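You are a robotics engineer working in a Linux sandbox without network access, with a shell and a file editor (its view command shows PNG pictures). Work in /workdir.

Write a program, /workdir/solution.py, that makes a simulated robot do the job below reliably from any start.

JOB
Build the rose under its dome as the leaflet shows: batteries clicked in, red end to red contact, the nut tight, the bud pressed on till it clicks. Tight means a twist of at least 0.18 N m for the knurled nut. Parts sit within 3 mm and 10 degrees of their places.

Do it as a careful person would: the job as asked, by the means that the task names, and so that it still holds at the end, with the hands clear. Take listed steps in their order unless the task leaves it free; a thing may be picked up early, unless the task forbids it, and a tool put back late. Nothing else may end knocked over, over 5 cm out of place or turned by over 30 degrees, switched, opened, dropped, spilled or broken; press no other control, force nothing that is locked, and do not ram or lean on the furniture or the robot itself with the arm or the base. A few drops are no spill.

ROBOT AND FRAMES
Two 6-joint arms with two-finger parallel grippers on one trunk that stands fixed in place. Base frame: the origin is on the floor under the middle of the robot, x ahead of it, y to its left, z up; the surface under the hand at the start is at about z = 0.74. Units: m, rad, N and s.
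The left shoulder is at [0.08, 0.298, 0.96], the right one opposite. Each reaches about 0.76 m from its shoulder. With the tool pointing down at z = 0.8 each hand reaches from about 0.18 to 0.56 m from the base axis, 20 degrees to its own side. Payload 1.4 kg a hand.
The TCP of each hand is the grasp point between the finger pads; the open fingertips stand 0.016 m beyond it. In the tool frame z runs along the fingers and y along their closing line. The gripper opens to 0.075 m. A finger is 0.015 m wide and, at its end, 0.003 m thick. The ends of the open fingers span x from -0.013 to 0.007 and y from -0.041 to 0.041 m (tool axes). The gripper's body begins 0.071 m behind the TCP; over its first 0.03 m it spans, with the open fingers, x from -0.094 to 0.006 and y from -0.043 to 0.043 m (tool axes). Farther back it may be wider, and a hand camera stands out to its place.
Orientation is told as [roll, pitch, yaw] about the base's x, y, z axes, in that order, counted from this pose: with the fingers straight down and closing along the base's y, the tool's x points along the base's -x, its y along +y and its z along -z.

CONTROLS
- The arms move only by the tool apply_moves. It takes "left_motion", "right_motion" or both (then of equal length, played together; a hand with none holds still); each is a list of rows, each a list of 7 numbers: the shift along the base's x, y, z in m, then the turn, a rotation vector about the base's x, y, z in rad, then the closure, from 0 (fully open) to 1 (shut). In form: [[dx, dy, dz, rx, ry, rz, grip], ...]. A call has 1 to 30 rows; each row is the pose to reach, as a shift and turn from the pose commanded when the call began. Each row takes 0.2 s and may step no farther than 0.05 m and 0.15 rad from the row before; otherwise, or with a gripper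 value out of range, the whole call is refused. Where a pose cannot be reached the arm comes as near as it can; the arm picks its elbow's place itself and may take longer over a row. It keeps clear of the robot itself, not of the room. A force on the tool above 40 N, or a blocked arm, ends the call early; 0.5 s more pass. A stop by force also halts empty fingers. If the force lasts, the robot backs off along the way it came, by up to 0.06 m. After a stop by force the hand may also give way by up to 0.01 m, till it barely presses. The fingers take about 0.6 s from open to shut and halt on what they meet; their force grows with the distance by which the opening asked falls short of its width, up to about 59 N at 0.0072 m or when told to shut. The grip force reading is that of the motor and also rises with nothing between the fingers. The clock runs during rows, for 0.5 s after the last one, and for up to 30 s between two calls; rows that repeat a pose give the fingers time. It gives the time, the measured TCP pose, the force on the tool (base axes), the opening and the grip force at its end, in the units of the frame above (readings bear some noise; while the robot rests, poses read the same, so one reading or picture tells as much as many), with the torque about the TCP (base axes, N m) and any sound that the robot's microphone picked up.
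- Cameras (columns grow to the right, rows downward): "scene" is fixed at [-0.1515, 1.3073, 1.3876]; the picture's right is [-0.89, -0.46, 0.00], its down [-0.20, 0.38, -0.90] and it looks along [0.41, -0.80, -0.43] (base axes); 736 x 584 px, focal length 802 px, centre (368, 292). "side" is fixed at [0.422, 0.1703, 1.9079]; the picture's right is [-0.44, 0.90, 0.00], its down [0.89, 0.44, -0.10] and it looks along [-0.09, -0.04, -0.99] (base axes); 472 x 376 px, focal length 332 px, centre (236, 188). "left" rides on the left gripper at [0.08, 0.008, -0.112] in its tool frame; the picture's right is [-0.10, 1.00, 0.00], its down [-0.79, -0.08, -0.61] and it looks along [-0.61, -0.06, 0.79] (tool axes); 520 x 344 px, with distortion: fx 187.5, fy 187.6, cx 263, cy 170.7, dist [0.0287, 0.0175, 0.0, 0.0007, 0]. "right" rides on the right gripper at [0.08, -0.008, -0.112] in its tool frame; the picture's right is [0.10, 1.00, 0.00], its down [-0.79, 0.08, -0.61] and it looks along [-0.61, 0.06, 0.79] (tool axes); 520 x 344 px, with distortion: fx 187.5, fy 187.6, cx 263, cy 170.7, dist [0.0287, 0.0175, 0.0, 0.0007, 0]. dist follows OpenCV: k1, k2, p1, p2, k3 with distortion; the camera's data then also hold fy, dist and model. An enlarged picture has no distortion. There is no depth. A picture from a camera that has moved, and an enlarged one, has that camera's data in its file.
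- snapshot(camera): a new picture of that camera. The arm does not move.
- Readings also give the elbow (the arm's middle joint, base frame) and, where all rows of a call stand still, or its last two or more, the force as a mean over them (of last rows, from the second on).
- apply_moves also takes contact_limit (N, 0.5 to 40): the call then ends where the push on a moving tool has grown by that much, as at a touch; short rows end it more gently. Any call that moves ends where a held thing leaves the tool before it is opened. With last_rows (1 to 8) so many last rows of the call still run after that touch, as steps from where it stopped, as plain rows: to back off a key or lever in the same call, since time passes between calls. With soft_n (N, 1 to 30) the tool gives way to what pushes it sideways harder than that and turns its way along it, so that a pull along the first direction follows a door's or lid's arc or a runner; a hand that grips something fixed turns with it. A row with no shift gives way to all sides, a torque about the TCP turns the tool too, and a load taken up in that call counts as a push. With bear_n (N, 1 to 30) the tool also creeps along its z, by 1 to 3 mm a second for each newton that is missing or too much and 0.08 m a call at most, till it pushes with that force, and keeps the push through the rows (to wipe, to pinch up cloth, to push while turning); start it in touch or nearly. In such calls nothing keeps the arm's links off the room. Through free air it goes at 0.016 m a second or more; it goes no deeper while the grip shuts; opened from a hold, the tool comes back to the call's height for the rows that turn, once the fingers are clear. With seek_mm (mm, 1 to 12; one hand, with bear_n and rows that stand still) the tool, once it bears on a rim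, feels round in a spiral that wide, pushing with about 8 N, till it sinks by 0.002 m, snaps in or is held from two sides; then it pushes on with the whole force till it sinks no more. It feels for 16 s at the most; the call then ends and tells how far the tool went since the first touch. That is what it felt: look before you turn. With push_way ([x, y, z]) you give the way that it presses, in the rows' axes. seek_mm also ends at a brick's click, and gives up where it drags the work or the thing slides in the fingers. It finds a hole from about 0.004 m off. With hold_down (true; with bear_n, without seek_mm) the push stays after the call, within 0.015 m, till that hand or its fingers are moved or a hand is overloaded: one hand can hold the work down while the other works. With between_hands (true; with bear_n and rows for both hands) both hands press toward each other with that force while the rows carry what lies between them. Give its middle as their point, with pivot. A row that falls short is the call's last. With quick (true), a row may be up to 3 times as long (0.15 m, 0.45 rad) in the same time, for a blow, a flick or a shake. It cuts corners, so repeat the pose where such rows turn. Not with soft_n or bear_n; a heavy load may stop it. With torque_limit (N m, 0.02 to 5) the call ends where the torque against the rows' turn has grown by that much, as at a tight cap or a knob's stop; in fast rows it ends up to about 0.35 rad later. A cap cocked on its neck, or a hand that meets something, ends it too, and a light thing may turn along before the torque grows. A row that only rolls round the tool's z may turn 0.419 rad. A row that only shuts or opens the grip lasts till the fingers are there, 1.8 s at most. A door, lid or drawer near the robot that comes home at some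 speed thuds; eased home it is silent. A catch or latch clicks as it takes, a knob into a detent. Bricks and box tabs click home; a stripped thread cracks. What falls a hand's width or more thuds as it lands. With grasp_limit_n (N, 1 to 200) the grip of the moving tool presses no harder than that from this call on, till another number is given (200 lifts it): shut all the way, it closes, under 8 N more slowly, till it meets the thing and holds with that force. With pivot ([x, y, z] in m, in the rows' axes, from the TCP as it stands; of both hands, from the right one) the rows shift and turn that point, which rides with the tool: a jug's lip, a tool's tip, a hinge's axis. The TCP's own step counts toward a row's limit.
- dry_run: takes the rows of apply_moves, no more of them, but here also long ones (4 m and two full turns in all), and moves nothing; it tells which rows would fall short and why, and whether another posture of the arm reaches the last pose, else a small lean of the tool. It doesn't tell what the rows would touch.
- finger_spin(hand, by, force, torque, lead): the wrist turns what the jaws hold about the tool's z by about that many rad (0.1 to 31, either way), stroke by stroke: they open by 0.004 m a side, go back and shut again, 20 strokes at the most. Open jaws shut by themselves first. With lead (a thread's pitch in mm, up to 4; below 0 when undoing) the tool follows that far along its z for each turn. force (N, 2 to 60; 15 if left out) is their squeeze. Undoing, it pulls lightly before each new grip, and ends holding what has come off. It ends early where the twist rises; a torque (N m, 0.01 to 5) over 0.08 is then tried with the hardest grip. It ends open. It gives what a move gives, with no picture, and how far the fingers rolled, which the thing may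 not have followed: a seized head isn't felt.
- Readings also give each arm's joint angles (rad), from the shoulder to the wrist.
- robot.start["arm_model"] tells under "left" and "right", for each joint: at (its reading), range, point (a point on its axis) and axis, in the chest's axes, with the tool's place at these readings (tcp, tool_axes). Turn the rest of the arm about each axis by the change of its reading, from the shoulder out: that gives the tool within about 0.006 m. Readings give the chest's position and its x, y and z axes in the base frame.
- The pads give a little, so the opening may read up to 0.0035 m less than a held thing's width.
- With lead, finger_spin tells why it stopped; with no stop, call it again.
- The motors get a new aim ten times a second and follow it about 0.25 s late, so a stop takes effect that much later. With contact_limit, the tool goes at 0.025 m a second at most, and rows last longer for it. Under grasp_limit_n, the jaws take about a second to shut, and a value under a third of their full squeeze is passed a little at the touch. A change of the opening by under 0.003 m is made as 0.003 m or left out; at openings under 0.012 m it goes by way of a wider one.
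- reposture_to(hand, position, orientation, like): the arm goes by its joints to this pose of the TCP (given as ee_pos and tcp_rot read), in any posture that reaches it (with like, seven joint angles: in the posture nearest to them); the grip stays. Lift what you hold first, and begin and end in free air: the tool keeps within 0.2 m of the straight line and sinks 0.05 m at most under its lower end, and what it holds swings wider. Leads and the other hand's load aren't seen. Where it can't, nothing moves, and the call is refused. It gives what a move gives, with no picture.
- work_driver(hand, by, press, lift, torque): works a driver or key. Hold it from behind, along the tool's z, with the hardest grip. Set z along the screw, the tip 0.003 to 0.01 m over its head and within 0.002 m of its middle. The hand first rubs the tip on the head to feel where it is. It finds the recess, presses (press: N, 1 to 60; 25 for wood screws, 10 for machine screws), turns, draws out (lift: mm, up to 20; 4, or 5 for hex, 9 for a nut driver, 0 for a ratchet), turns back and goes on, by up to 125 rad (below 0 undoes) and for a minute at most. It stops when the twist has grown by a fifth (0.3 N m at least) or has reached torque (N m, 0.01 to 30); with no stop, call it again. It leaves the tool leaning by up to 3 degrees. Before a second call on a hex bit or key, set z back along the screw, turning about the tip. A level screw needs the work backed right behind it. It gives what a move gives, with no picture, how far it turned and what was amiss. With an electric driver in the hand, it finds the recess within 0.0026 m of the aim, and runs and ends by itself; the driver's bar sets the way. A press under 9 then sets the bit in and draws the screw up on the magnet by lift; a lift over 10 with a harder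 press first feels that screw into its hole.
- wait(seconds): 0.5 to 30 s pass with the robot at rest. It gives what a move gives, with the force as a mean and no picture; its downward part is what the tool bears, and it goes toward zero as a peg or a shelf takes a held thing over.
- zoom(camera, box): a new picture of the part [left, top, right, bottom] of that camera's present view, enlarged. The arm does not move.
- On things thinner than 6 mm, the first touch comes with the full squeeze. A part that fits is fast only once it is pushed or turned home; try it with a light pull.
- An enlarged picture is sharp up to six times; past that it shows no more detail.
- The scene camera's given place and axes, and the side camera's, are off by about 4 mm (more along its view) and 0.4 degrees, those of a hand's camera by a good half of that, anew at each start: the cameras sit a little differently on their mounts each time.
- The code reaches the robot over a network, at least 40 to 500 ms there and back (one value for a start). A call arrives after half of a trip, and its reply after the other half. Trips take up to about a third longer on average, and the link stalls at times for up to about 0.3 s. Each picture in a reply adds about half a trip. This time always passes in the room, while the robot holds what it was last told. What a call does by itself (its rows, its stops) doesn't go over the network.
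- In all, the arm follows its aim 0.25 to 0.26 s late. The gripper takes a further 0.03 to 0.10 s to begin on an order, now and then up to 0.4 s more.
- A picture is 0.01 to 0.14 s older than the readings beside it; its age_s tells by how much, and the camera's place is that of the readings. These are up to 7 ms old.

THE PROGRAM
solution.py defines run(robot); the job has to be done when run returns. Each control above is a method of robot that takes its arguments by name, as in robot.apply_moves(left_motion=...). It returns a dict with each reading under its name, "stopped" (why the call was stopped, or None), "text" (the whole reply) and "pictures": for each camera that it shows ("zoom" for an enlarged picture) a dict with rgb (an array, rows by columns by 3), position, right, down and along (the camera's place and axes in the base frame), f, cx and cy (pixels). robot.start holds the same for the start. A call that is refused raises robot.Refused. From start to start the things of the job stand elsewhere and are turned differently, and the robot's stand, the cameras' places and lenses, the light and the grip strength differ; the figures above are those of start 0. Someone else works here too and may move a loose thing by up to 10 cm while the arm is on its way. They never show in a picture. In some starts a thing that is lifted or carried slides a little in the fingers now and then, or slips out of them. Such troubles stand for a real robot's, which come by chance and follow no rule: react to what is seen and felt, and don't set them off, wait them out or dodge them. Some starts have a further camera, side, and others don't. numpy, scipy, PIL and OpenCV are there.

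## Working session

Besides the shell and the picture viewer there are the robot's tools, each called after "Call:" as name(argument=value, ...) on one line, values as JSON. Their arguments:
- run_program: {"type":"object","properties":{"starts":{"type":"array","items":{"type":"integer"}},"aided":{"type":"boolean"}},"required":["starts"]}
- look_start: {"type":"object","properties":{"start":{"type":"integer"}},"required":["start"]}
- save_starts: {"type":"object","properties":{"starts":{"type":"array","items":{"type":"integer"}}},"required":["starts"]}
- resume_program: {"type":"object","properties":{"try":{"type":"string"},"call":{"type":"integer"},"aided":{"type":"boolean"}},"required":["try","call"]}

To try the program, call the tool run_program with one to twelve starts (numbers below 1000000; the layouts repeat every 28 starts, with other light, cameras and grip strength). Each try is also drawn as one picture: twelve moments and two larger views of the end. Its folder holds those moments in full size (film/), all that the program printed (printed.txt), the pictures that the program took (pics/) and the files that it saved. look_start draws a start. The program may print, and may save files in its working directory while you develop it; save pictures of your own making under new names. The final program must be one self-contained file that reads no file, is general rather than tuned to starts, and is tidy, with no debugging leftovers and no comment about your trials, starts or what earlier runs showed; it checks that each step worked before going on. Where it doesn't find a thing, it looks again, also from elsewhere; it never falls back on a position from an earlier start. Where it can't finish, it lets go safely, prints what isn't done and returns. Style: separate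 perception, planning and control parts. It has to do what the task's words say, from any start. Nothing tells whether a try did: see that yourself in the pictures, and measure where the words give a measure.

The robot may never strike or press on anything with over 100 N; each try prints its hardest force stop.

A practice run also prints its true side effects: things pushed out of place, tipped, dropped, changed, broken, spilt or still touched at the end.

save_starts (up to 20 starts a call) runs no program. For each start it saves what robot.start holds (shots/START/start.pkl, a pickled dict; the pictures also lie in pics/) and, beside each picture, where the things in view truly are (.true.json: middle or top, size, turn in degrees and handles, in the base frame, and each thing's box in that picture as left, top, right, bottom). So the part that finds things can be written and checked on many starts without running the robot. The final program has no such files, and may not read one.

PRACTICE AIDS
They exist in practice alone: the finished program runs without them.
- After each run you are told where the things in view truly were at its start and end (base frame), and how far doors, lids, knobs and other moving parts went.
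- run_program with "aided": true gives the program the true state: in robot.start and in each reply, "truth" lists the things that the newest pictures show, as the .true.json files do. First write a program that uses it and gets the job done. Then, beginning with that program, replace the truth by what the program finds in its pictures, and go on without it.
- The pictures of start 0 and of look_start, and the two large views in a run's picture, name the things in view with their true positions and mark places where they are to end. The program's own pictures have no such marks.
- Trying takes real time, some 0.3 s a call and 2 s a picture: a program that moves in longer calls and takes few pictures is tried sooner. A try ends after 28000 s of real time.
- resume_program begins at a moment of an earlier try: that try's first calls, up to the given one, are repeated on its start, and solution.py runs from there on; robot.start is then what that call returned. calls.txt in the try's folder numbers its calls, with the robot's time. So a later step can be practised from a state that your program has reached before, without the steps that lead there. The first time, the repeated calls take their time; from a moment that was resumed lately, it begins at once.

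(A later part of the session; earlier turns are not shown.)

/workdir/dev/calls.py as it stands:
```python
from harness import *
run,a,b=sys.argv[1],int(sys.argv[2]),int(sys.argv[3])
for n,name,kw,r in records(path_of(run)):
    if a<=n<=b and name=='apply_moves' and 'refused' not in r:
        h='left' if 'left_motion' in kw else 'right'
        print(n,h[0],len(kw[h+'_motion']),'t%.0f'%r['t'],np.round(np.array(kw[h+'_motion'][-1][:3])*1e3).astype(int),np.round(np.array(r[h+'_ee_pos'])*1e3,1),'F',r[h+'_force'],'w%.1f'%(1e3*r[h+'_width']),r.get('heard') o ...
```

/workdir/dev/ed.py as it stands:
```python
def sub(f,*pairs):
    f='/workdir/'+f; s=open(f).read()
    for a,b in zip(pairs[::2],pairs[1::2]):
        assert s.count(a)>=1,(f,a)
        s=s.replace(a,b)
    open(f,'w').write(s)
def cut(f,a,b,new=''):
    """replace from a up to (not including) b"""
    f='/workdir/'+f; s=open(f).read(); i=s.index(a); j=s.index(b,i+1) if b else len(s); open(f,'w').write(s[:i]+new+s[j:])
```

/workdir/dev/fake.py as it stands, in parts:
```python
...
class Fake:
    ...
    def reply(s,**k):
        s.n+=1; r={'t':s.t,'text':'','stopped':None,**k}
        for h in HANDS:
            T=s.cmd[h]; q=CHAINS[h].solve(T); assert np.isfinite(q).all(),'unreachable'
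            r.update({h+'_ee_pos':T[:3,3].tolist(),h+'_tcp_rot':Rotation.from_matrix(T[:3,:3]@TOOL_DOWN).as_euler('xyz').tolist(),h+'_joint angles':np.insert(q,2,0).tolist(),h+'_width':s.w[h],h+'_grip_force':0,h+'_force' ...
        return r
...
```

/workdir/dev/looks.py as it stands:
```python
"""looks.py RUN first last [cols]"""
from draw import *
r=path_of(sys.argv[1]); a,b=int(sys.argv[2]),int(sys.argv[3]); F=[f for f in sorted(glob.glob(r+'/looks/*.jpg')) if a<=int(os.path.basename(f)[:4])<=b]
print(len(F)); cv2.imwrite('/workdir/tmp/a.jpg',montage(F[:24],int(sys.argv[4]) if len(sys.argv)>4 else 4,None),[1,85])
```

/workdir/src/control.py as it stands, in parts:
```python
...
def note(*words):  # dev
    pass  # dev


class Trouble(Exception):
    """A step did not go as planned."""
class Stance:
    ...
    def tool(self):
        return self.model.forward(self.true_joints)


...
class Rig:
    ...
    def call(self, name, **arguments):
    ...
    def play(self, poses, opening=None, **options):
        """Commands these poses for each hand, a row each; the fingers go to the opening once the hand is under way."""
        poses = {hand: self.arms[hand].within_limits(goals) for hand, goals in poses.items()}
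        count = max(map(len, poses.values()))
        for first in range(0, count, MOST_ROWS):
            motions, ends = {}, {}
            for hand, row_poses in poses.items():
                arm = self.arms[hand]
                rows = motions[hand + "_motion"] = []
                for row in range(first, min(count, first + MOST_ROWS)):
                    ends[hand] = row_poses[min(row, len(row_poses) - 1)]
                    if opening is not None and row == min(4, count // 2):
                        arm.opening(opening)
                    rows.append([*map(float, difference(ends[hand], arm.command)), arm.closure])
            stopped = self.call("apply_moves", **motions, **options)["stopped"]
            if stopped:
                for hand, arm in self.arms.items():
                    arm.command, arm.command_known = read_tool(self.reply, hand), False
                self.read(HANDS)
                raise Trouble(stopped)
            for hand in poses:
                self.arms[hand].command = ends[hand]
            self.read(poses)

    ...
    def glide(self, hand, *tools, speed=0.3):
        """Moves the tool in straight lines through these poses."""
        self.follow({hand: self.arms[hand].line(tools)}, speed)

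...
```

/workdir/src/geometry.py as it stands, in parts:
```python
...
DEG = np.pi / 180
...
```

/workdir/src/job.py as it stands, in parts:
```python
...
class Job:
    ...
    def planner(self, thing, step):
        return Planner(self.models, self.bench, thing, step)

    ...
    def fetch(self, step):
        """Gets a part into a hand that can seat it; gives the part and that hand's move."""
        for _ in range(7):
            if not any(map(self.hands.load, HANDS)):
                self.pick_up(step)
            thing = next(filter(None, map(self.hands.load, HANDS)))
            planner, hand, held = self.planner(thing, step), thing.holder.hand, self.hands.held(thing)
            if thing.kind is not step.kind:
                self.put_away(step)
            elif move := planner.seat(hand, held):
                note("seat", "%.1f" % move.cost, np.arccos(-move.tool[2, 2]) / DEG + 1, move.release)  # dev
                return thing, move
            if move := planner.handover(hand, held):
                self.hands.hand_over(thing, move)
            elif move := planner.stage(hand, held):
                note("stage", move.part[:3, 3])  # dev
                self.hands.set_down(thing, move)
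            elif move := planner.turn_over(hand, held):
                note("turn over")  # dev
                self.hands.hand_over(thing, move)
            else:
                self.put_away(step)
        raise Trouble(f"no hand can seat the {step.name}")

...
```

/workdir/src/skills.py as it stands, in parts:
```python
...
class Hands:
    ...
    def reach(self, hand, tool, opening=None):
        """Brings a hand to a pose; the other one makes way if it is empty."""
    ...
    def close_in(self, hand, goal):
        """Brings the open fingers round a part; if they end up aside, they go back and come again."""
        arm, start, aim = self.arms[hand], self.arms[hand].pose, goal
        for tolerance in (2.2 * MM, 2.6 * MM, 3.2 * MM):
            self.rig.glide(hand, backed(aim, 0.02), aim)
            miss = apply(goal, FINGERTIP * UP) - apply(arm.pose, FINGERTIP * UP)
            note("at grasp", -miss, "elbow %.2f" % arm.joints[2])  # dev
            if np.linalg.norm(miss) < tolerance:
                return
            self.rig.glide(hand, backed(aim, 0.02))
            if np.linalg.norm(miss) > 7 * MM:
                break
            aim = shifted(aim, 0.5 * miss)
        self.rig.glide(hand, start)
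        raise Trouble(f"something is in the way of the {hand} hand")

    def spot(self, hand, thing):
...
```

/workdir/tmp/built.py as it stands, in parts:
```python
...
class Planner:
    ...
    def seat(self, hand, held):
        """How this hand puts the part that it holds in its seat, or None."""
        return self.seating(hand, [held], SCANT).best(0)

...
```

```bash
cd /workdir && python3 - <<'E'
import sys; sys.path.insert(0,'dev')
from ed import *
sub('src/control.py','''            stopped = self.call("apply_moves", **motions, **options)["stopped"]
''','''            reply = self.call("apply_moves", **motions, **options)
            stopped = reply["stopped"] or "; ".join(re.findall(".*out of reach.*", reply["text"]))
''')
sub('src/skills.py','''        self.rig.glide(hand, start)
        raise Trouble(f"something''','''        self.rig.glide(hand, start)
        arm.command_known = False
        raise Trouble(f"something''')
sub('src/job.py','''            elif move := planner.seat(hand, held):
                note("seat", "%.1f" % move.cost, np.arccos(-move.tool[2, 2]) / DEG + 1, move.release)  # dev
                return thing, move
            if move := planner.handover''','''            elif move := planner.seat(hand, held):
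                note("seat", "%.1f" % move.cost, np.arccos(-move.tool[2, 2]) / DEG + 1, move.release)  # dev
                return thing, move
            elif move := planner.handover''')
E
tail -62 runs/040_start67/notes.txt | cut -c1-190; echo; tail -32 runs/040_start75/notes.txt | cut -c1-190
```

```text
[651] hover [-1.5 2.1 34.1]
[653] lowered [0. 0. 0.] [-1. 0.2 21.6] [0.1 0. 9.2] 17.0
[654] down [-0.8 -1. 7.4] 9.0
[659] raw [ -7. -12.6 -6.6]
[659] CHECK small ring 0.56 d[-2.4 1.2 -0.5 17deg] stem 0.18 d[0.2 0.5 -0.2 1deg] [ -7. -12.6 -6.6] 52 le/si/ri
[673] raw [ 6.3 -3. -4.5]
[673] CHECK small ring 0.51 d[-1.6 -0.8 -0.3 4deg] stem 0.18 d[-0.1 0.2 0.1 1deg] [ 6.3 -3. -4.5] 12 le/le/ri/ri/sc/si
[673] audit small ring 0.44 40
[673] audit large ring 0.79 113
[673] audit left petal 0.88 469
[673] audit front petal 0.87 483
[673] audit back petal 0.89 378
[673] audit right petal 0.88 437
[673] audit calyx 0.74 174
[673] audit right leaf 0.83 320
[673] audit left leaf 0.85 320
[673] audit front leaf 0.84 262
[673] audit stem 0.45 9
[673] audit nut 0.80 145
[673] audit cover 0.87 401
[673] audit front battery 0.00 0
[673] audit back battery 0.00 0
[689] refit base 0.72
[689] [0.5622 0.0106] [('small ring', 0.21), ('small ring', 0.17), ('small ring', 0.16), ('small ring', 0.16), ('small ring', 0.16)]
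[689] [ 0.5582 -0.0094] [('small ring', 0.23), ('small ring', 0.16), ('small ring', 0.15), ('small ring', 0.13), ('small ring', 0.11)]
[689] [0.5822 0.0106] [('small ring', 0.18), ('small ring', 0.16), ('small ring', 0.15), ('small ring', 0.15), ('small ring', 0.14)]
[689] [ 0.5382 -0.0174] [('small ring', 0.06), ('small ring', 0.05), ('small ring', 0.03), ('small ring', 0.03), ('small ring', 0.02)]
[689] [ 0.5782 -0.0094] [('small ring', 0.13), ('small ring', 0.12), ('small ring', 0.11), ('small ring', 0.11), ('small ring', 0.1)]
[689] [ 0.5782 -0.0294] [('small ring', 0.07), ('small ring', 0.07), ('small ring', 0.07), ('small ring', 0.05), ('small ring', 0.05)]
[689] [ 0.5902 -0.0494] [('small ring', 0.04), ('small ring', 0.03), ('small ring', -0.0), ('small ring', -0.02), ('small ring', -0.02)]
[689] [ 0.5982 -0.0294] [('small ring', 0.08), ('small ring', 0.07), ('small ring', 0.05), ('small ring', 0.05), ('small ring', 0.04)]
[689] [ 0.5982 -0.0094] [('small ring', 0.08), ('small ring', 0.04), ('small ring', 0.01), ('small ring', 0.0)]
[689] [0.6022 0.0106] [('small ring', 0.2), ('small ring', 0.17), ('small ring', 0.17), ('small ring', 0.14), ('small ring', 0.1)]
[689] [0.5422 0.0106] [('small ring', 0.2), ('small ring', 0.15), ('small ring', 0.15), ('small ring', 0.12), ('small ring', 0.11)]
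[689] [0.5222 0.0106] [('small ring', 0.06), ('small ring', 0.04), ('small ring', 0.03), ('small ring', 0.03), ('small ring', 0.03)]
[689] [ 0.5582 -0.0294] [('small ring', 0.15), ('small ring', 0.11), ('small ring', 0.1), ('small ring', 0.09), ('small ring', 0.09)]
[689] [ 0.6022 -0.0694] [('small ring', 0.04), ('small ring', 0.03), ('small ring', 0.02), ('small ring', 0.01), ('small ring', 0.01)]
[772] refit tray 0.72
[772] refit near board 0.72
[772] refit far board 0.77
[772] refit cradle 0.79
[772] refit dome 0.7
[772] refit bud 0.77
[772] refit base 0.78
[772] [0.432 0.684] [('small ring', 0.12), ('small ring', 0.1), ('small ring', 0.1), ('small ring', 0.09), ('small ring', 0.09)]
[772] [ 0.668 -0.528] [('small ring', 0.09), ('small ring', 0.08), ('small ring', 0.07), ('small ring', 0.07), ('small ring', 0.06)]
[772] [ 0.564 -0.516] [('small ring', 0.02), ('small ring', 0.02), ('small ring', -0.0), ('small ring', -0.01), ('small ring', -0.01)]
[772] [ 0.584 -0.528] [('small ring', 0.11), ('small ring', 0.07), ('small ring', 0.06), ('small ring', 0.06), ('small ring', 0.04)]
[772] [ 0.648 -0.528] [('small ring', 0.08), ('small ring', 0.07), ('small ring', 0.07), ('small ring', 0.07), ('small ring', 0.05)]
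[772] [ 0.58 -0.392] [('small ring', 0.08), ('small ring', 0.05), ('small ring', -0.01)]
[772] [ 0.552 -0.336] [('small ring', 0.16), ('small ring', 0.15), ('small ring', 0.15), ('small ring', 0.12), ('small ring', 0.12)]
[772] [ 0.58 -0.372] [('small ring', 0.07)]
[772] [ 0.584 -0.412] [('small ring', 0.06), ('small ring', 0.06), ('small ring', 0.03)]
[772] [ 0.544 -0.448] [('small ring', 0.51), ('small ring', 0.13), ('small ring', 0.13), ('small ring', 0.02), ('small ring', -0.09)]
[772] found small ring 0.51 [ 522.3 -426.3 760.2] 19.6
[772] TROUBLE it is not in its seat
[773] PLAN small ring right 0.3 40.8 w 23.6 None
[776] before pick dome 0.72 d[-0.3 1.3 -0.1 0deg] ri/sc
[777] at grasp [-0.7 -0.7 1.4] elbow 1.66
[778] shut 22.8 52.7
[781] hold dome 0.71 d[-1.7 -0.5 -2.2 0deg] ri/sc
[786] stage [ 495. -305. 740.]

[584] hold petal 0.84 d[0.1 -1.3 0.2 6deg] le/sc
[589] before handover petal 0.81 d[-1.1 -0.5 2.6 2deg] ri/le/sc
[590] at grasp [0.8 0.1 0.6] elbow 1.82
[591] shut 3.0 35.5
[595] hold petal 0.86 d[1.0 0.0 -1.0 1deg] ri/le
[595] seat 0.1 29.9 0.0
[600] aim petal 0.87 d[-0.4 0.3 1.1 0deg] calyx 0.72 d[0.0 0.1 -0.2 0deg] all 0.73 ri/le/sc
[600] hover [-1.6 -0.2 19.3]
[604] lowered [0. 0. 0.] [ 0.2 -0.2 15. ] [ 0. -0.8 4.9] 12.0
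[605] down [-0.2 -1.5 0.2] 0.0
[610] raw [-1.1 0.1 0.3]
[610] CHECK petal 0.84 d[-1.1 0.1 0.3 3deg] calyx 0.75 d[0.1 -0.1 0.1 1deg] [-1.1 0.1 0.3] 3 ri/le/sc
[610] ===== right petal t=930
[611] PLAN front petal left 1.3 52.4 w 2.2 makeshift None
[614] before pick petal 0.88 d[-0.7 0.6 -2.3 1deg] le/si
[615] at grasp [ 0.5 -0.5 0.8] elbow 0.77
[616] shut 1.3 35.7
[619] hold petal 0.89 d[2.8 2.1 2.8 8deg] le/sc
[620] TROUBLE stopped in row 8 (left hand): the held thing left the tool; the commanded pose is now the measured one
[622] regain left [-0.3 -1.3 -0.1 0deg] True
[622] TROUBLE the petal is not where it was
[623] regain right [0.0 0.2 0.1 0deg] True
[644] refit large ring 0.78
[644] refit petal -6.29
[644] [0.5025 0.1483] [('petal', 0.71)]
[644] found petal 0.71 [485.4 128.3 772. ] 67.1
[644] PLAN front petal right 0.4 36.3 w 53.0 None
[647] before pick large ring 0.85 d[-0.1 0.0 0.5 1deg] ri/sc
[648] at grasp [0.3 0.4 1.6] elbow 0.95
[649] shut 51.4 16.2
[652] hold large ring 0.71 d[-4.8 -0.8 -4.3 3deg] ri/sc
[656] stage [ 315.3 -229.9 740. ]
```

```bash
cd /workdir && cat src/bench.py; grep -h DROP runs/039_*/notes.txt | cut -c1-100; python3 dev/calls.py 040_start75 615 624 | cut -c1-150
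```

```text
import itertools
import cv2
import numpy as np
from geometry import *
from shapes import *
from fitting import *
from spotting import *

# ----------------------------------------------------------------------------
# What lies where on the bench.
# ----------------------------------------------------------------------------
BENCH_LOW, BENCH_HIGH = (0.14, -0.76), (0.88, 0.92)
ROUND, SLIGHT, ANY = [0], np.arange(-45, 46, 3) * DEG, np.arange(0, 180, 5) * DEG
# kind, its colours, the height at which they are looked for, the yaws to try
FLAT_THINGS = [(BASE, [BROWN, DARK, BRASS], 22, ROUND), (COVER, [OLIVE], 4, ROUND), (TRAY, [RED], 12, ANY),
               (NEAR_BOARD, [WOOD], 12, SLIGHT), (FAR_BOARD, [WOOD], 12, SLIGHT), (CRADLE, [WOOD], 12, ANY)]
SMALL_PARTS = {RED: [BATTERY, PETAL, LARGE_RING, SMALL_RING], GREEN: [LEAF, CALYX], PINK: [BUD], BRASS: [NUT]}
PART_HEIGHTS, BASE_LEVELS = [4, 12, 22, 34], [12, 32, 115]
UPRIGHT = [kind for kind, *_ in FLAT_THINGS] + [DOME]
SURE = 0.66


class Thing:
    """Something on the bench, in a hand or on another thing; agreement is how well pictures bore its outline out.

    A part that is built in has a place: where it belongs in the base's frame, and may have been heard to click.
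    The failures are the tool poses at which picking it up has not worked; the stages are the poses in which it was set down.
    """

    place, clicked, failures, stages = np.eye(4), False, (), ()

    def __init__(self, kind, transform, agreement=1.0):
        self.kind, self.holder, self.local, self.agreement = kind, None, transform, agreement

    @property
    def pose(self):
        return self.local if self.holder is None else self.holder.pose @ self.local

    @pose.setter
    def pose(self, transform):
        self.local = transform if self.holder is None else inverse(self.holder.pose) @ transform

    def put_on(self, holder, transform):
        self.holder = holder
        self.pose = transform

    @property
    def shape(self):
        return self.kind.mesh, self.pose

    @property
    def points(self):
        return apply(self.pose, self.kind.mesh.points)

    @property
    def middle(self):
        return apply(self.pose, self.kind.mesh.middle)

    @property
    def top(self):
        points = self.points
        return points[points[:, 2] > points[:, 2].max() - 2 * MM].mean(0) * (1, 1, 0) + points[:, 2].max() * UP


def least_agreement(kind):
    return 0.22 if kind is DOME else 0.42


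def unlikeliness(kind, transform, scenery):
    """How much it counts against a pose of a part that it hangs in the air or leans."""
    return 40 * max(0, hovering(kind, transform, scenery) - 2.5 * MM) + 0.04 * min(kind.unrest(transform), 2.5)


def upright_link(transform):
    return Link(transform, spread([10 * MM, 10 * MM, 0.2 * MM], [1e-3, 1e-3, 10 * DEG]))


class Bench:
    """The table top and the things found on it."""

    def __init__(self, things=(), corners=None):
        self.things, self.corners = list(things), corners

    def of(self, kind):
        return [thing for thing in self.things if thing.kind is kind]

    def loose(self, kind):
        return [thing for thing in self.of(kind) if thing.holder is None]

    def without(self, *things):
        return Bench([thing for thing in self.things if thing not in things], self.corners)

    def lacks(self, kind):
        return len(self.of(kind)) < kind.count

    def scenery(self, spot, *without):
        """The shapes that may hide, or show behind, something at this spot."""
        return [thing.shape for thing in self.things if thing not in without
                and np.linalg.norm(thing.middle - spot) < thing.kind.mesh.radius + 0.15]

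    def free_cells(self, chart, kinds):
        """The cells over the table that nothing of these kinds covers."""
        free = chart.under(self.corners)
        for thing in self.things:
            if thing.kind in kinds and thing.holder is None:
                free &= ~chart.under(thing.points, 16 * MM if thing.kind is TRAY else 4 * MM)
        return free

    def find_table(self, chart):
        bare = cv2.morphologyEx(np.uint8(chart.shares([TABLE], [0]) > 0.5), cv2.MORPH_OPEN, np.ones((3, 3), np.uint8))
        _, labels, sizes, _ = cv2.connectedComponentsWithStats(bare)
        cells = chart.grid[labels == 1 + sizes[1:, cv2.CC_STAT_AREA].argmax()]
        self.corners = cv2.convexHull(np.float32(cells[:, :2]))[:, 0]

    def find_leaflet(self, features, views):
        """The leaning plane that holds most of the picture features, and the white stretch of it."""
        features = features[(features[:, 2] > TABLE_HEIGHT + 0.03) & (abs(features[:, 1]) < 0.65)]
        planes = np.array([at(yaw=yaw, pitch=30) for yaw in range(-60, 61)])
        depths = planes[:, :3, 0] @ (features - TABLE_HEIGHT * UP).T
        counts = (abs(depths[:, :, None] - depths[:, None]) < 4 * MM).sum(2)
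        if counts.max(initial=0) >= 10:
            index, point = np.unravel_index(counts.argmax(), counts.shape)
            heading = at(yaw=index - 60)
            edge = pose(TABLE_HEIGHT * UP) @ heading @ pose([depths[index, point] / np.cos(30 * DEG), 0, 0])
            along = np.arange(-1, 1, 5 * MM)
            sheet_points = np.stack(np.meshgrid([0], along, np.arange(0.01, 0.29, 0.01)), -1)[:, 0]
            white = votes(views, apply(edge @ at(pitch=30), sheet_points))[..., WHITE].mean(1)
            marks = apply(inverse(edge), features[abs(depths[index] - depths[index, point]) < 4 * MM])[:, 1]
            middle = along[(np.convolve(white, np.ones(86), "same") * (abs(along[:, None] - marks) < 0.215).mean(1) ** 2).argmax()]
            self.things.append(Thing(LEAFLET, edge @ pose([0, middle, 0])))

    def find_flat_things(self, chart):
        """Gives the pose of the table that these things stand on, against where it should be."""
        found = []
        for kind, colours, height, yaws in FLAT_THINGS:
            if self.lacks(kind):
                colours = colours + [cover.kind.colour for cover in self.of(COVER) if kind is BASE and cover.holder]
                shares = chart.shares(colours, [height]) * self.free_cells(chart, [thing.kind for thing in self.things])
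                transform, score = chart.footprint(kind, shares, yaws)
                if score > 0.3:
                    found.append(Thing(kind, transform))
                    self.things.append(found[-1])
        if not found:
            return np.eye(4)
        boards = self.of(NEAR_BOARD) + self.of(FAR_BOARD)
        for board, transform in zip(boards, sorted((board.pose for board in boards), key=lambda pose: pose[0, 3])):
            board.pose = transform
        centre = pose([0.45, 0, TABLE_HEIGHT])
        table = Link(centre, spread([1e-5, 1e-5, 5 * MM], [0.01, 0.01, 1e-5]))
        chains = {thing: [table, upright_link(inverse(centre) @ thing.pose)] for thing in found}
        Fit([(view, thing.kind.mesh, links) for thing, links in chains.items()
             for view in best_views(chart.views, thing.middle, thing.kind.mesh.radius / 2, 7)],
            lambda view: view.robot).solve([9 * MM, 5 * MM, 2.5 * MM, 1.5 * MM])
        for thing, links in chains.items():
            thing.pose = centre @ links[1].pose
        return table.pose @ inverse(centre)

    def find_tall_things(self, chart):
        """The dome is told by its knob, and the stem by its top; if that does not stand, it is looked for lying."""
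        for kind, heights, foot in ((DOME, [174], 0), (STEM, [60, 90], 3)):
            if self.lacks(kind):
                shares = np.mean([chart.shares([kind.colour], [height]) for height in heights], 0)
                spot, share = chart.peak(cv2.GaussianBlur(shares, (0, 0), 0.7) * self.free_cells(chart, [LEAFLET, BASE, COVER]))
                top = spot + heights[-1] * MM * UP
                views = best_views(chart.views, top, 0.03, 7)
                links = [upright_link(pose(spot + foot * MM * UP))]
                fit = Fit([(view, kind.mesh, links) for view in views], lambda view: self.scenery(spot) + view.robot)
                if share > 0.2 and fit.solve([5 * MM, 2.5 * MM, 1.5 * MM]).agreement(links[0])[0] > least_agreement(kind):
                    self.things.append(Thing(kind, links[0].pose))
        if self.lacks(STEM):
            free = self.free_cells(chart, [LEAFLET, BASE, LEAF, CALYX])
            spot, share = chart.likeliest(STEM, chart.shares([GREEN], PART_HEIGHTS) * free)
            self.things += filter(None, [share > 0.3 and self.identify(spot, [STEM], chart.views)])

    def identify(self, spot, kinds, views):
        """The thing of one of these kinds that suits this spot best, or None."""
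        scenery = self.scenery(spot)
        views = best_views(views, spot + 15 * MM * UP, 0.04, 6, scenery)
        guesses = {kind: likely_poses(kind, spot, views, scenery) for kind in kinds if len(views) >= 2}
        tried = []
        for count in (3, 10):
            for kind, poses in guesses.items():
                for guess in itertools.islice(poses, count):
                    transform, agreement = fit_part(kind, guess, views, scenery)
                    agreement -= unlikeliness(kind, transform, scenery)
                    tried.append(Thing(kind, grounded(kind, transform), agreement))
            tried.sort(key=lambda thing: -thing.agreement)
            if not tried or tried[0].agreement > SURE:
                break
            guesses = {thing.kind: guesses[thing.kind] for thing in tried[:5]}
        tried and print(spot[:2], [(t.kind.name, round(float(t.agreement), 2)) for t in tried[:5]])  # dev
        return tried[0] if tried and tried[0].agreement > 0.42 else None

    def drop_unseen(self, views, low, high, lost):
        """Fits the loose things within a stretch of the bench again, and strikes off those that the views speak against.

        The lost thing goes too, unless they show it.
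        """
        for thing in [thing for thing in self.things if thing.holder is None and thing.kind is not LEAFLET
                      and (thing is lost or ((thing.points[:, :2] > low) & (thing.points[:, :2] < high)).all())]:
            scenery = self.scenery(thing.middle, thing)
            shown = best_views(views, thing.middle, min(thing.kind.mesh.radius, 0.04), 6, scenery)
            if len(shown) >= 2:
                links = [upright_link(thing.pose) if thing.kind in UPRIGHT else free_link(thing.kind, thing.pose, 3 * MM, 8 * DEG)]
                fit = Fit([(view, thing.kind.mesh, links) for view in shown], lambda view: scenery + view.robot)
                agreement = fit.solve([4 * MM, 2.5 * MM, 1.5 * MM]).agreement(links[0])[0]
                agreement -= 0 if thing.kind in UPRIGHT else unlikeliness(thing.kind, links[0].pose, scenery)
                print("refit", thing.kind.name, round(agreement, 2))  # dev
                if agreement > least_agreement(thing.kind) * (1 if thing is lost else 0.75):
                    thing.pose = links[0].pose if thing is lost or agreement > SURE - 0.1 else thing.pose
                    continue
            if len(shown) >= 2 or thing is lost:
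                self.things.remove(thing)

    def find_small_parts(self, chart):
        for colour, kinds in SMALL_PARTS.items():
            shares = cv2.GaussianBlur(chart.shares([colour], PART_HEIGHTS), (0, 0), 1)
            untried = np.ones(shares.shape, bool)
            while any(map(self.lacks, kinds)):
                rest = shares * self.free_cells(chart, [LEAFLET, BASE, COVER, TRAY, STEM, *kinds])
                spot, share = chart.peak(rest * untried * (cv2.blur(rest, (3, 3)) > 0.75 * rest))
                if share < 0.15:
                    break
                untried &= ~chart.under(spot[None], 16 * MM)
                thing = self.identify(spot, list(filter(self.lacks, kinds)), chart.views)
                self.things += [thing] if thing else []
            for doubtful in [thing for thing in self.things if thing.kind in kinds and thing.agreement < SURE]:
                self.things.remove(doubtful)
                spot = np.r_[doubtful.middle[:2], TABLE_HEIGHT]
                again = self.identify(spot, list(filter(self.lacks, kinds)), chart.views) or doubtful
                self.things.append(again if again.agreement > doubtful.agreement - 0.05 else doubtful)

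    def find_on_base(self, kind, chart):
        """Looks for a part that has fallen into the base, onto it or into the flower."""
        built, found = [thing for thing in self.things if thing.holder in self.things], []
        for level in BASE_LEVELS:
            shares = chart.shares([kind.colour], [level + height for height in PART_HEIGHTS[:3]])
            shares *= chart.under(self.of(BASE)[0].points, 0.03)
            for thing in built:
                if thing.kind.colour == kind.colour and abs(thing.middle[2] - TABLE_HEIGHT - level * MM) < 0.03:
                    shares[chart.under(thing.points)] *= 0.6
            for _ in range(3):
                spot, share = chart.likeliest(kind, shares)
                shares[chart.under(spot[None], 20 * MM)] = 0
                found += filter(None, [share > 0.3 and self.identify(spot + level * MM * UP, [kind], chart.views)])
        found = [thing for thing in found if all(np.linalg.norm(thing.middle - other.middle) > 6 * MM for other in self.of(kind))]
        self.things += sorted(found, key=lambda thing: thing.agreement)[-1:]
[111] DROP battery [ 445. -208.8 795.7] None
[244] DROP cover [ 419.3 -205. 837. ] None
[330] DROP nut [ 430. -214.2 840.3] None
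[4609] DROP stem [ 421.1 -211.5 871.6] None
[4692] DROP leaf [ 356.2 -102.8 857.1] None
[4818] DROP calyx [ 421.3 -205.5 956.8] None
[4985] DROP petal [436.3 120.4 825.6] None
[5172] DROP large ring [ 475.3 -172.6 941.5] None
[5254] DROP small ring [ 387.5 -198. 983.9] None
[5394] DROP bud [452.2 138.6 798. ] None
[111] DROP battery [494. 4.8 792.9] None
[235] DROP cover [343.7 -13.7 830.8] None
[290] DROP nut [ 452.4 -153.4 834.9] None
[462] DROP leaf [412.9 147.8 827.3] None
[568] DROP calyx [464. 5.6 931.2] None
[644] DROP petal [374.1 165.8 805.5] None
[896] DROP large ring [457.4 14.6 960.2] None
[966] DROP small ring [468.5 31.3 953.1] None
[1081] DROP bud [381.2 -38.3 873.5] None
615 l 8 t942 [ 25 -28 -27] [691.3  53.7 770.8] F [2.6, 0.2, 0.1] w11.0  
616 l 1 t944 [0 0 0] [692.3  52.7 774. ] F [-1.3, 1.1, 0.6] w1.3  
617 l 6 t946 [ 5 -2 60] [693.5  52.4 812.3] F [6.5, -0.7, -3.0] w1.3  
620 l 12 t950 [-306   71   94] [505.3 100.2 904. ] F [-0.4, 0.2, 0.3] w0.0  stopped in row 8 (left hand): the held thing left the tool; 
621 l 4 t951 [ 1  0 49] [505.  100.3 945.2] F [0.2, 0.0, -0.9] w0.0  
```

```bash
cd /workdir && cat src/spotting.py; python3 dev/looks.py 040_start67 650 673 4
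```

```text
from functools import lru_cache
import cv2
import numpy as np
from geometry import *
from meshes import *
from shapes import *
from views import *
from fitting import *

# ----------------------------------------------------------------------------
# Finding a part without knowing its pose: colour votes, then silhouettes, then edges.
# ----------------------------------------------------------------------------
TURNS = 20


def votes(views, points):
    """For each point, the share of the views that see each colour there."""
    flat = points.reshape(-1, 3)
    totals, weights = np.zeros((len(flat), TABLE + 1), np.float32), np.zeros(len(flat), np.float32)
    for view in views:
        local = apply(inverse(view.pose), flat)
        pixels = view.pixels(local)
        seen = np.flatnonzero(view.inside(pixels) & (local[:, 2] > 0.05))
        columns, rows = np.round(pixels[seen]).astype(int).T
        sharpness = np.minimum(view.focal * MM / np.linalg.norm(local[seen], axis=1), 1)
        weight = sharpness ** 2 * ~view.hidden[rows, columns]
        totals[seen] += view.palette(view.pyramid[0][rows, columns]) * weight[:, None]
        weights[seen] += weight
    return (totals / (weights[:, None] + 0.3)).reshape(*points.shape[:-1], -1)


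class Chart:
    """Colour votes over a stretch of the bench; rows run along x and columns along y."""

    CELL = 4 * MM

    def __init__(self, views, low, high):
        self.views, self.low, self.levels = views, np.array(low), {}
        self.grid = np.stack(np.meshgrid(*[np.arange(a, b, self.CELL) for a, b in zip(low, high)], [0], indexing="ij"),
                             -1)[:, :, 0]

    def shares(self, colours, heights):
        """The best vote for these colours at any of these heights, in millimetres, over the table."""
        for height in set(heights) - set(self.levels):
            self.levels[height] = votes(self.views, self.grid + (TABLE_HEIGHT + height * MM) * UP)
        return np.max([self.levels[height][..., colours].sum(-1) for height in heights], 0)

    def under(self, points, margin=0):
        """Which cells lie within the hull of these points, seen from above."""
        hull = cv2.convexHull(np.round((points[:, :2] - self.low)[:, ::-1] / self.CELL * 16).astype(np.int32))
        mask = cv2.fillConvexPoly(np.zeros(self.grid.shape[:2], np.uint8), hull, 1, shift=4)
        return cv2.dilate(mask, np.ones((2 * int(round(margin / self.CELL)) + 1,) * 2, np.uint8)) > 0

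    def peak(self, shares):
        cell = np.unravel_index(shares.argmax(), shares.shape)
        return self.grid[cell] + TABLE_HEIGHT * UP, shares[cell]

    def footprint(self, kind, shares, yaws):
        """The place and yaw at which the footprint of this kind, at rest, best fits these votes, and how well."""
        size = int(kind.mesh.radius / self.CELL) + 6
        frame_chart = Chart([], [-size * self.CELL] * 2, [(size + 0.5) * self.CELL] * 2)
        found = []
        for yaw in yaws:
            points = apply(turn(UP, yaw) @ kind.rests[0] @ pose(-kind.mesh.middle * (kind is STEM)), kind.mesh.points)
            inside = frame_chart.under(points)
            ring = frame_chart.under(points, 12 * MM) & ~inside
            kernel = np.float32(inside / inside.sum() - ring / ring.sum())
            spot, score = self.peak(cv2.filter2D(shares, -1, kernel, borderType=cv2.BORDER_CONSTANT))
            found.append((pose(spot) @ turn(UP, yaw), score))
        return max(found, key=lambda entry: entry[1])

    def likeliest(self, kind, shares):
        """Where these votes put the middle of a part, and how surely."""
        if kind not in (STEM, COVER):
            return self.peak(cv2.GaussianBlur(shares, (0, 0), 1))
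        transform, score = self.footprint(kind, shares, np.arange(0, 180, 5 if kind is STEM else 180) * DEG)
        return transform[:3, 3], 2 * score


def meets(view, points, scenery, depth=15 * MM):
    """Which points have some of the scenery this far or more before them, and the colour met on each line of sight."""
    back = inverse(view.pose)
    local = apply(back, points)
    nearness, colours = first_hits([(mesh, back @ placed) for mesh, placed in scenery], local / local[:, 2:])
    return nearness * (local[:, 2] - depth) > 1, colours


def best_views(views, spot, radius, count, scenery=()):
    """Sharp, clear views of a spot from differing sides."""
    marks = spot + radius * np.array([X_AXIS, -X_AXIS, Y_AXIS, -Y_AXIS, UP / 2, UP * 0]) * 0.7
    ways = np.array([view.pose[:3, 3] - spot for view in views])
    worth = np.zeros(len(views))
    for index, view in enumerate(views):
        clear = view.shows(marks)
        if clear.any():
            clear &= ~meets(view, marks, scenery)[0]
            worth[index] = min(view.focal * MM / np.linalg.norm(ways[index]), 2) * clear.mean() ** 3
    ways = unit(ways)
    worth *= np.clip(ways[:, 2] * 2, 0.3, 1)
    chosen = []
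    while len(chosen) < count and worth.max() > 0.05:
        chosen.append(worth.argmax())
        worth *= 1 - np.exp((ways @ ways[chosen[-1]] - 1) / 0.1)
    return [views[index] for index in chosen]


@lru_cache
def attitudes(kind):
    """The kind's mesh in every way that it may lie, with its middle at the origin."""
    if kind.symmetry == 1:
        tilts = [(np.arccos(1 - (2 * k + 1) / 90) / DEG, 137.5 * k) for k in range(90)]
    else:
        tilts = [(pitch, 0) for pitch in range(0, 181, 15)]
    matrices = [rest[:3, :3] for rest in kind.rests] + [(at(pitch=pitch) @ at(yaw=spin))[:3, :3] for pitch, spin in tilts]
    return np.array([at(yaw=yaw) @ pose(matrix=matrix) @ pose(-kind.mesh.middle)
                     for matrix in matrices for yaw in np.arange(TURNS) * 360 / TURNS])


class Patch:
    """What a view shows round a spot, seen square on, with known things left out."""

    def __init__(self, view, spot, cell, half, colours, scenery):
        eye = view.pose[:3, 3]
        self.spot, self.cell, self.half, self.distance = spot, cell, half, np.linalg.norm(spot - eye)
        self.axes = frame(spot - eye, view.pose[:3, 1])
        side = 2 * half + 1
        steps = np.linspace(-half - 0.25, half + 0.25, 2 * side) * cell
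        grid = spot + steps[:, None, None] * self.axes[:, 0] + steps[None, :, None] * self.axes[:, 1]
        chances = view.palette(view.sample(view.project(grid), cell / 2 * view.focal / self.distance))[..., colours]
        self.chances = chances.reshape(side, 2, side, 2, -1).mean((1, 3))
        blocked, met = meets(view, grid[::4, ::4].reshape(-1, 3), scenery)
        blocked = (blocked | np.isin(met, colours)).reshape(half + 1, half + 1).repeat(2, 0).repeat(2, 1)
        self.open = view.shows(grid[::2, ::2]) & ~blocked[:side, :side]

    def cells(self, offsets):
        """The cells, from the middle one, of points at these offsets from the spot."""
        local = offsets @ self.axes.astype(np.float32)
        return np.rint(local[..., :2] / (self.cell * (1 + local[..., 2:] / self.distance))).astype(np.int32)

    def gains(self, clouds, channels, shifts, size):
        """How much colour each cloud of points explains at each shift, less what it claims wrongly."""
        side, count = 2 * size + 1, self.chances.shape[2]
        cells = np.clip(self.cells(clouds) + size, 0, side - 1)
        masks = np.zeros((len(clouds), count, side, side), np.float32)
        masks[np.arange(len(clouds))[:, None], channels, cells[..., 0], cells[..., 1]] = 1
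        corners, which = np.unique(np.clip(self.cells(shifts) + self.half - size, 0, 2 * (self.half - size)),
                                   axis=0, return_inverse=True)
        evidence = np.float32((self.chances - 0.3 / count ** 0.5) * self.open[..., None])
        windows = np.lib.stride_tricks.sliding_window_view(evidence, (side, side), (0, 1))[corners[:, 0], corners[:, 1]]
        return (masks.reshape(len(clouds), -1) @ windows.reshape(len(corners), -1).T)[:, which.ravel()]


def surroundings(scenery, spot, radius):
    """Points on the scenery's surface near a spot."""
    points = np.vstack([np.zeros((0, 3))] + [apply(placed, mesh.scatter(4 * MM)[0]) for mesh, placed in scenery])
    return points[np.linalg.norm(points - spot, axis=1) < radius]


def hovering(kind, transform, scenery):
    """How far a part at this pose would hang in the air or sink into the table."""
    points = apply(transform, kind.mesh.scatter(4 * MM)[0])
    ground = surroundings(scenery, points.mean(0), kind.mesh.radius + 0.02)
    gap = np.linalg.norm(points[:, None] - ground, axis=2).min(initial=1) - 1.5 * MM
    lowest = points[:, 2].min() - TABLE_HEIGHT
    return max(min(lowest, gap), -lowest)


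def grounded(kind, transform):
    """The pose raised out of the table if it sinks in."""
    return shifted(transform, UP * max(0, TABLE_HEIGHT - apply(transform, kind.mesh.points)[:, 2].min()))


def silhouette_gains(kind, lying, centre, shifts, views, scenery):
    """How well the views' colours bear out each attitude with its middle at each shift from the centre."""
    mesh = kind.mesh
    cell = max(1.4 * MM, mesh.radius / 16)
    points, faces = mesh.scatter(cell * 0.9)
    colours, channels = np.unique(mesh.colours[faces], return_inverse=True)
    clouds, size = apply(lying, points).astype(np.float32), int(mesh.radius / cell) + 1
    half = size + int(np.linalg.norm(shifts, axis=1).max() / cell)
    return sum(Patch(view, centre, cell, half, colours, scenery).gains(clouds, channels, shifts, size) for view in views)


def ranked_poses(kind, lying, places, gains, least_turn):
    """The attitudes that differ by this angle or more, each at its best place, the best first."""
    best, places = gains.max(1), places[gains.argmax(1)]
    floor = best.max() - 0.3 * abs(best.max())
    while best.max() > floor:
        index = best.argmax()
        yield shifted(lying[index], places[index])
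        apart = turn_angles(lying, lying[index]) if kind.symmetry == 1 else np.arccos(
            np.clip(lying[:, :3, 2] @ lying[index, :3, 2], -1, 1))
        best[apart < least_turn] = -np.inf


def likely_poses(kind, spot, views, scenery):
    """The poses at rest on a level top near this spot whose silhouettes suit the views, the best first."""
    lying = attitudes(kind)
    heights = -apply(lying, kind.mesh.points)[..., 2].min(1)
    centre = spot + heights.mean() * UP
    sideways = np.arange(-21, 22, 3) * MM
    levels = np.arange(heights.min() - MM, heights.max() + 19 * MM, 3 * MM)
    shifts = np.stack(np.meshgrid(sideways, sideways, levels - heights.mean()), -1).reshape(-1, 3)
    gains = silhouette_gains(kind, lying, centre, shifts, views, scenery)
    lift = shifts[:, 2] + heights.mean() - heights[:, None]
    ground = surroundings(scenery, centre, 0.05)
    near = np.linalg.norm((centre + shifts)[:, None, :2] - ground[:, :2], axis=2) < 0.4 * kind.mesh.radius
    props = (near * (ground[:, 2] - spot[2])).max(1, initial=0)
    gains[(lift < -3 * MM) | (lift > props + 3 * MM)] = -np.inf
    gains[:len(kind.rests) * TURNS] *= 1.08
    return ranked_poses(kind, lying, centre + shifts, gains, 25 * DEG)


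def ball_grid(count):
    """The points of a cubic grid within the unit ball, so many steps from the middle to the rim."""
    points = np.stack(np.meshgrid(*[np.linspace(-1, 1, 2 * count + 1)] * 3), -1).reshape(-1, 3)
    return points[np.linalg.norm(points, axis=1) < 1.01]


def nearby_poses(kind, transform, views, scenery):
    """The poses near this one whose silhouettes suit the views, the best first."""
    turns, shifts = ball_grid(4), ball_grid(8)
    turns = turns if kind.symmetry else turns[turns[:, 2] == 0]
    lying = np.array([pose(matrix=transform[:3, :3] @ rotation(44 * DEG * way)) @ pose(-kind.mesh.middle) for way in turns])
    centre = apply(transform, kind.mesh.middle)
    gains = silhouette_gains(kind, lying, centre, 16 * MM * shifts, views, scenery)
    gains *= 1 - 0.05 * ((turns ** 2).sum(1)[:, None] + (shifts ** 2).sum(1))
    return ranked_poses(kind, lying, centre + 16 * MM * shifts, gains, 14 * DEG)


def free_link(kind, transform, shift, angle):
    """A link for a loose part that turns about the part's middle; a round part gets no spin."""
    about = adjoint(pose(kind.mesh.middle))
    return Link(transform, about @ spread(shift, [angle, angle, angle if kind.symmetry else 1e-4]) @ about.T)


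def fit_part(kind, transform, views, scenery, reaches=(4 * MM, 2.5 * MM, 1.5 * MM)):
    """The pose that fits the pictures' edges, and the share of the outline that does."""
    link = free_link(kind, transform, 6 * MM, 15 * DEG)
    links = [link]
    fit = Fit([(view, kind.mesh, links) for view in views], lambda view: scenery + view.robot).solve(reaches)
    return link.pose, fit.agreement(link)[0]


def spun_to_marks(kind, transform, views):
    """The pose turned about its axis so that its marks of other colours lie where the views show them."""
    points, faces = kind.mesh.scatter(2 * MM)
    colours = kind.mesh.colours[faces]
    marked = (colours != kind.colour) & (kind.mesh.normals[faces, 2] > -0.5)
    poses = np.array([transform @ turn(UP, spin) for spin in np.arange(0, 2 * np.pi / kind.symmetry, 3 * DEG)])
    shares = votes(views, apply(poses, points[marked]))
    return poses[sum(shares[:, colours[marked] == colour, colour].mean(1) for colour in set(colours[marked])).argmax()]
12
```

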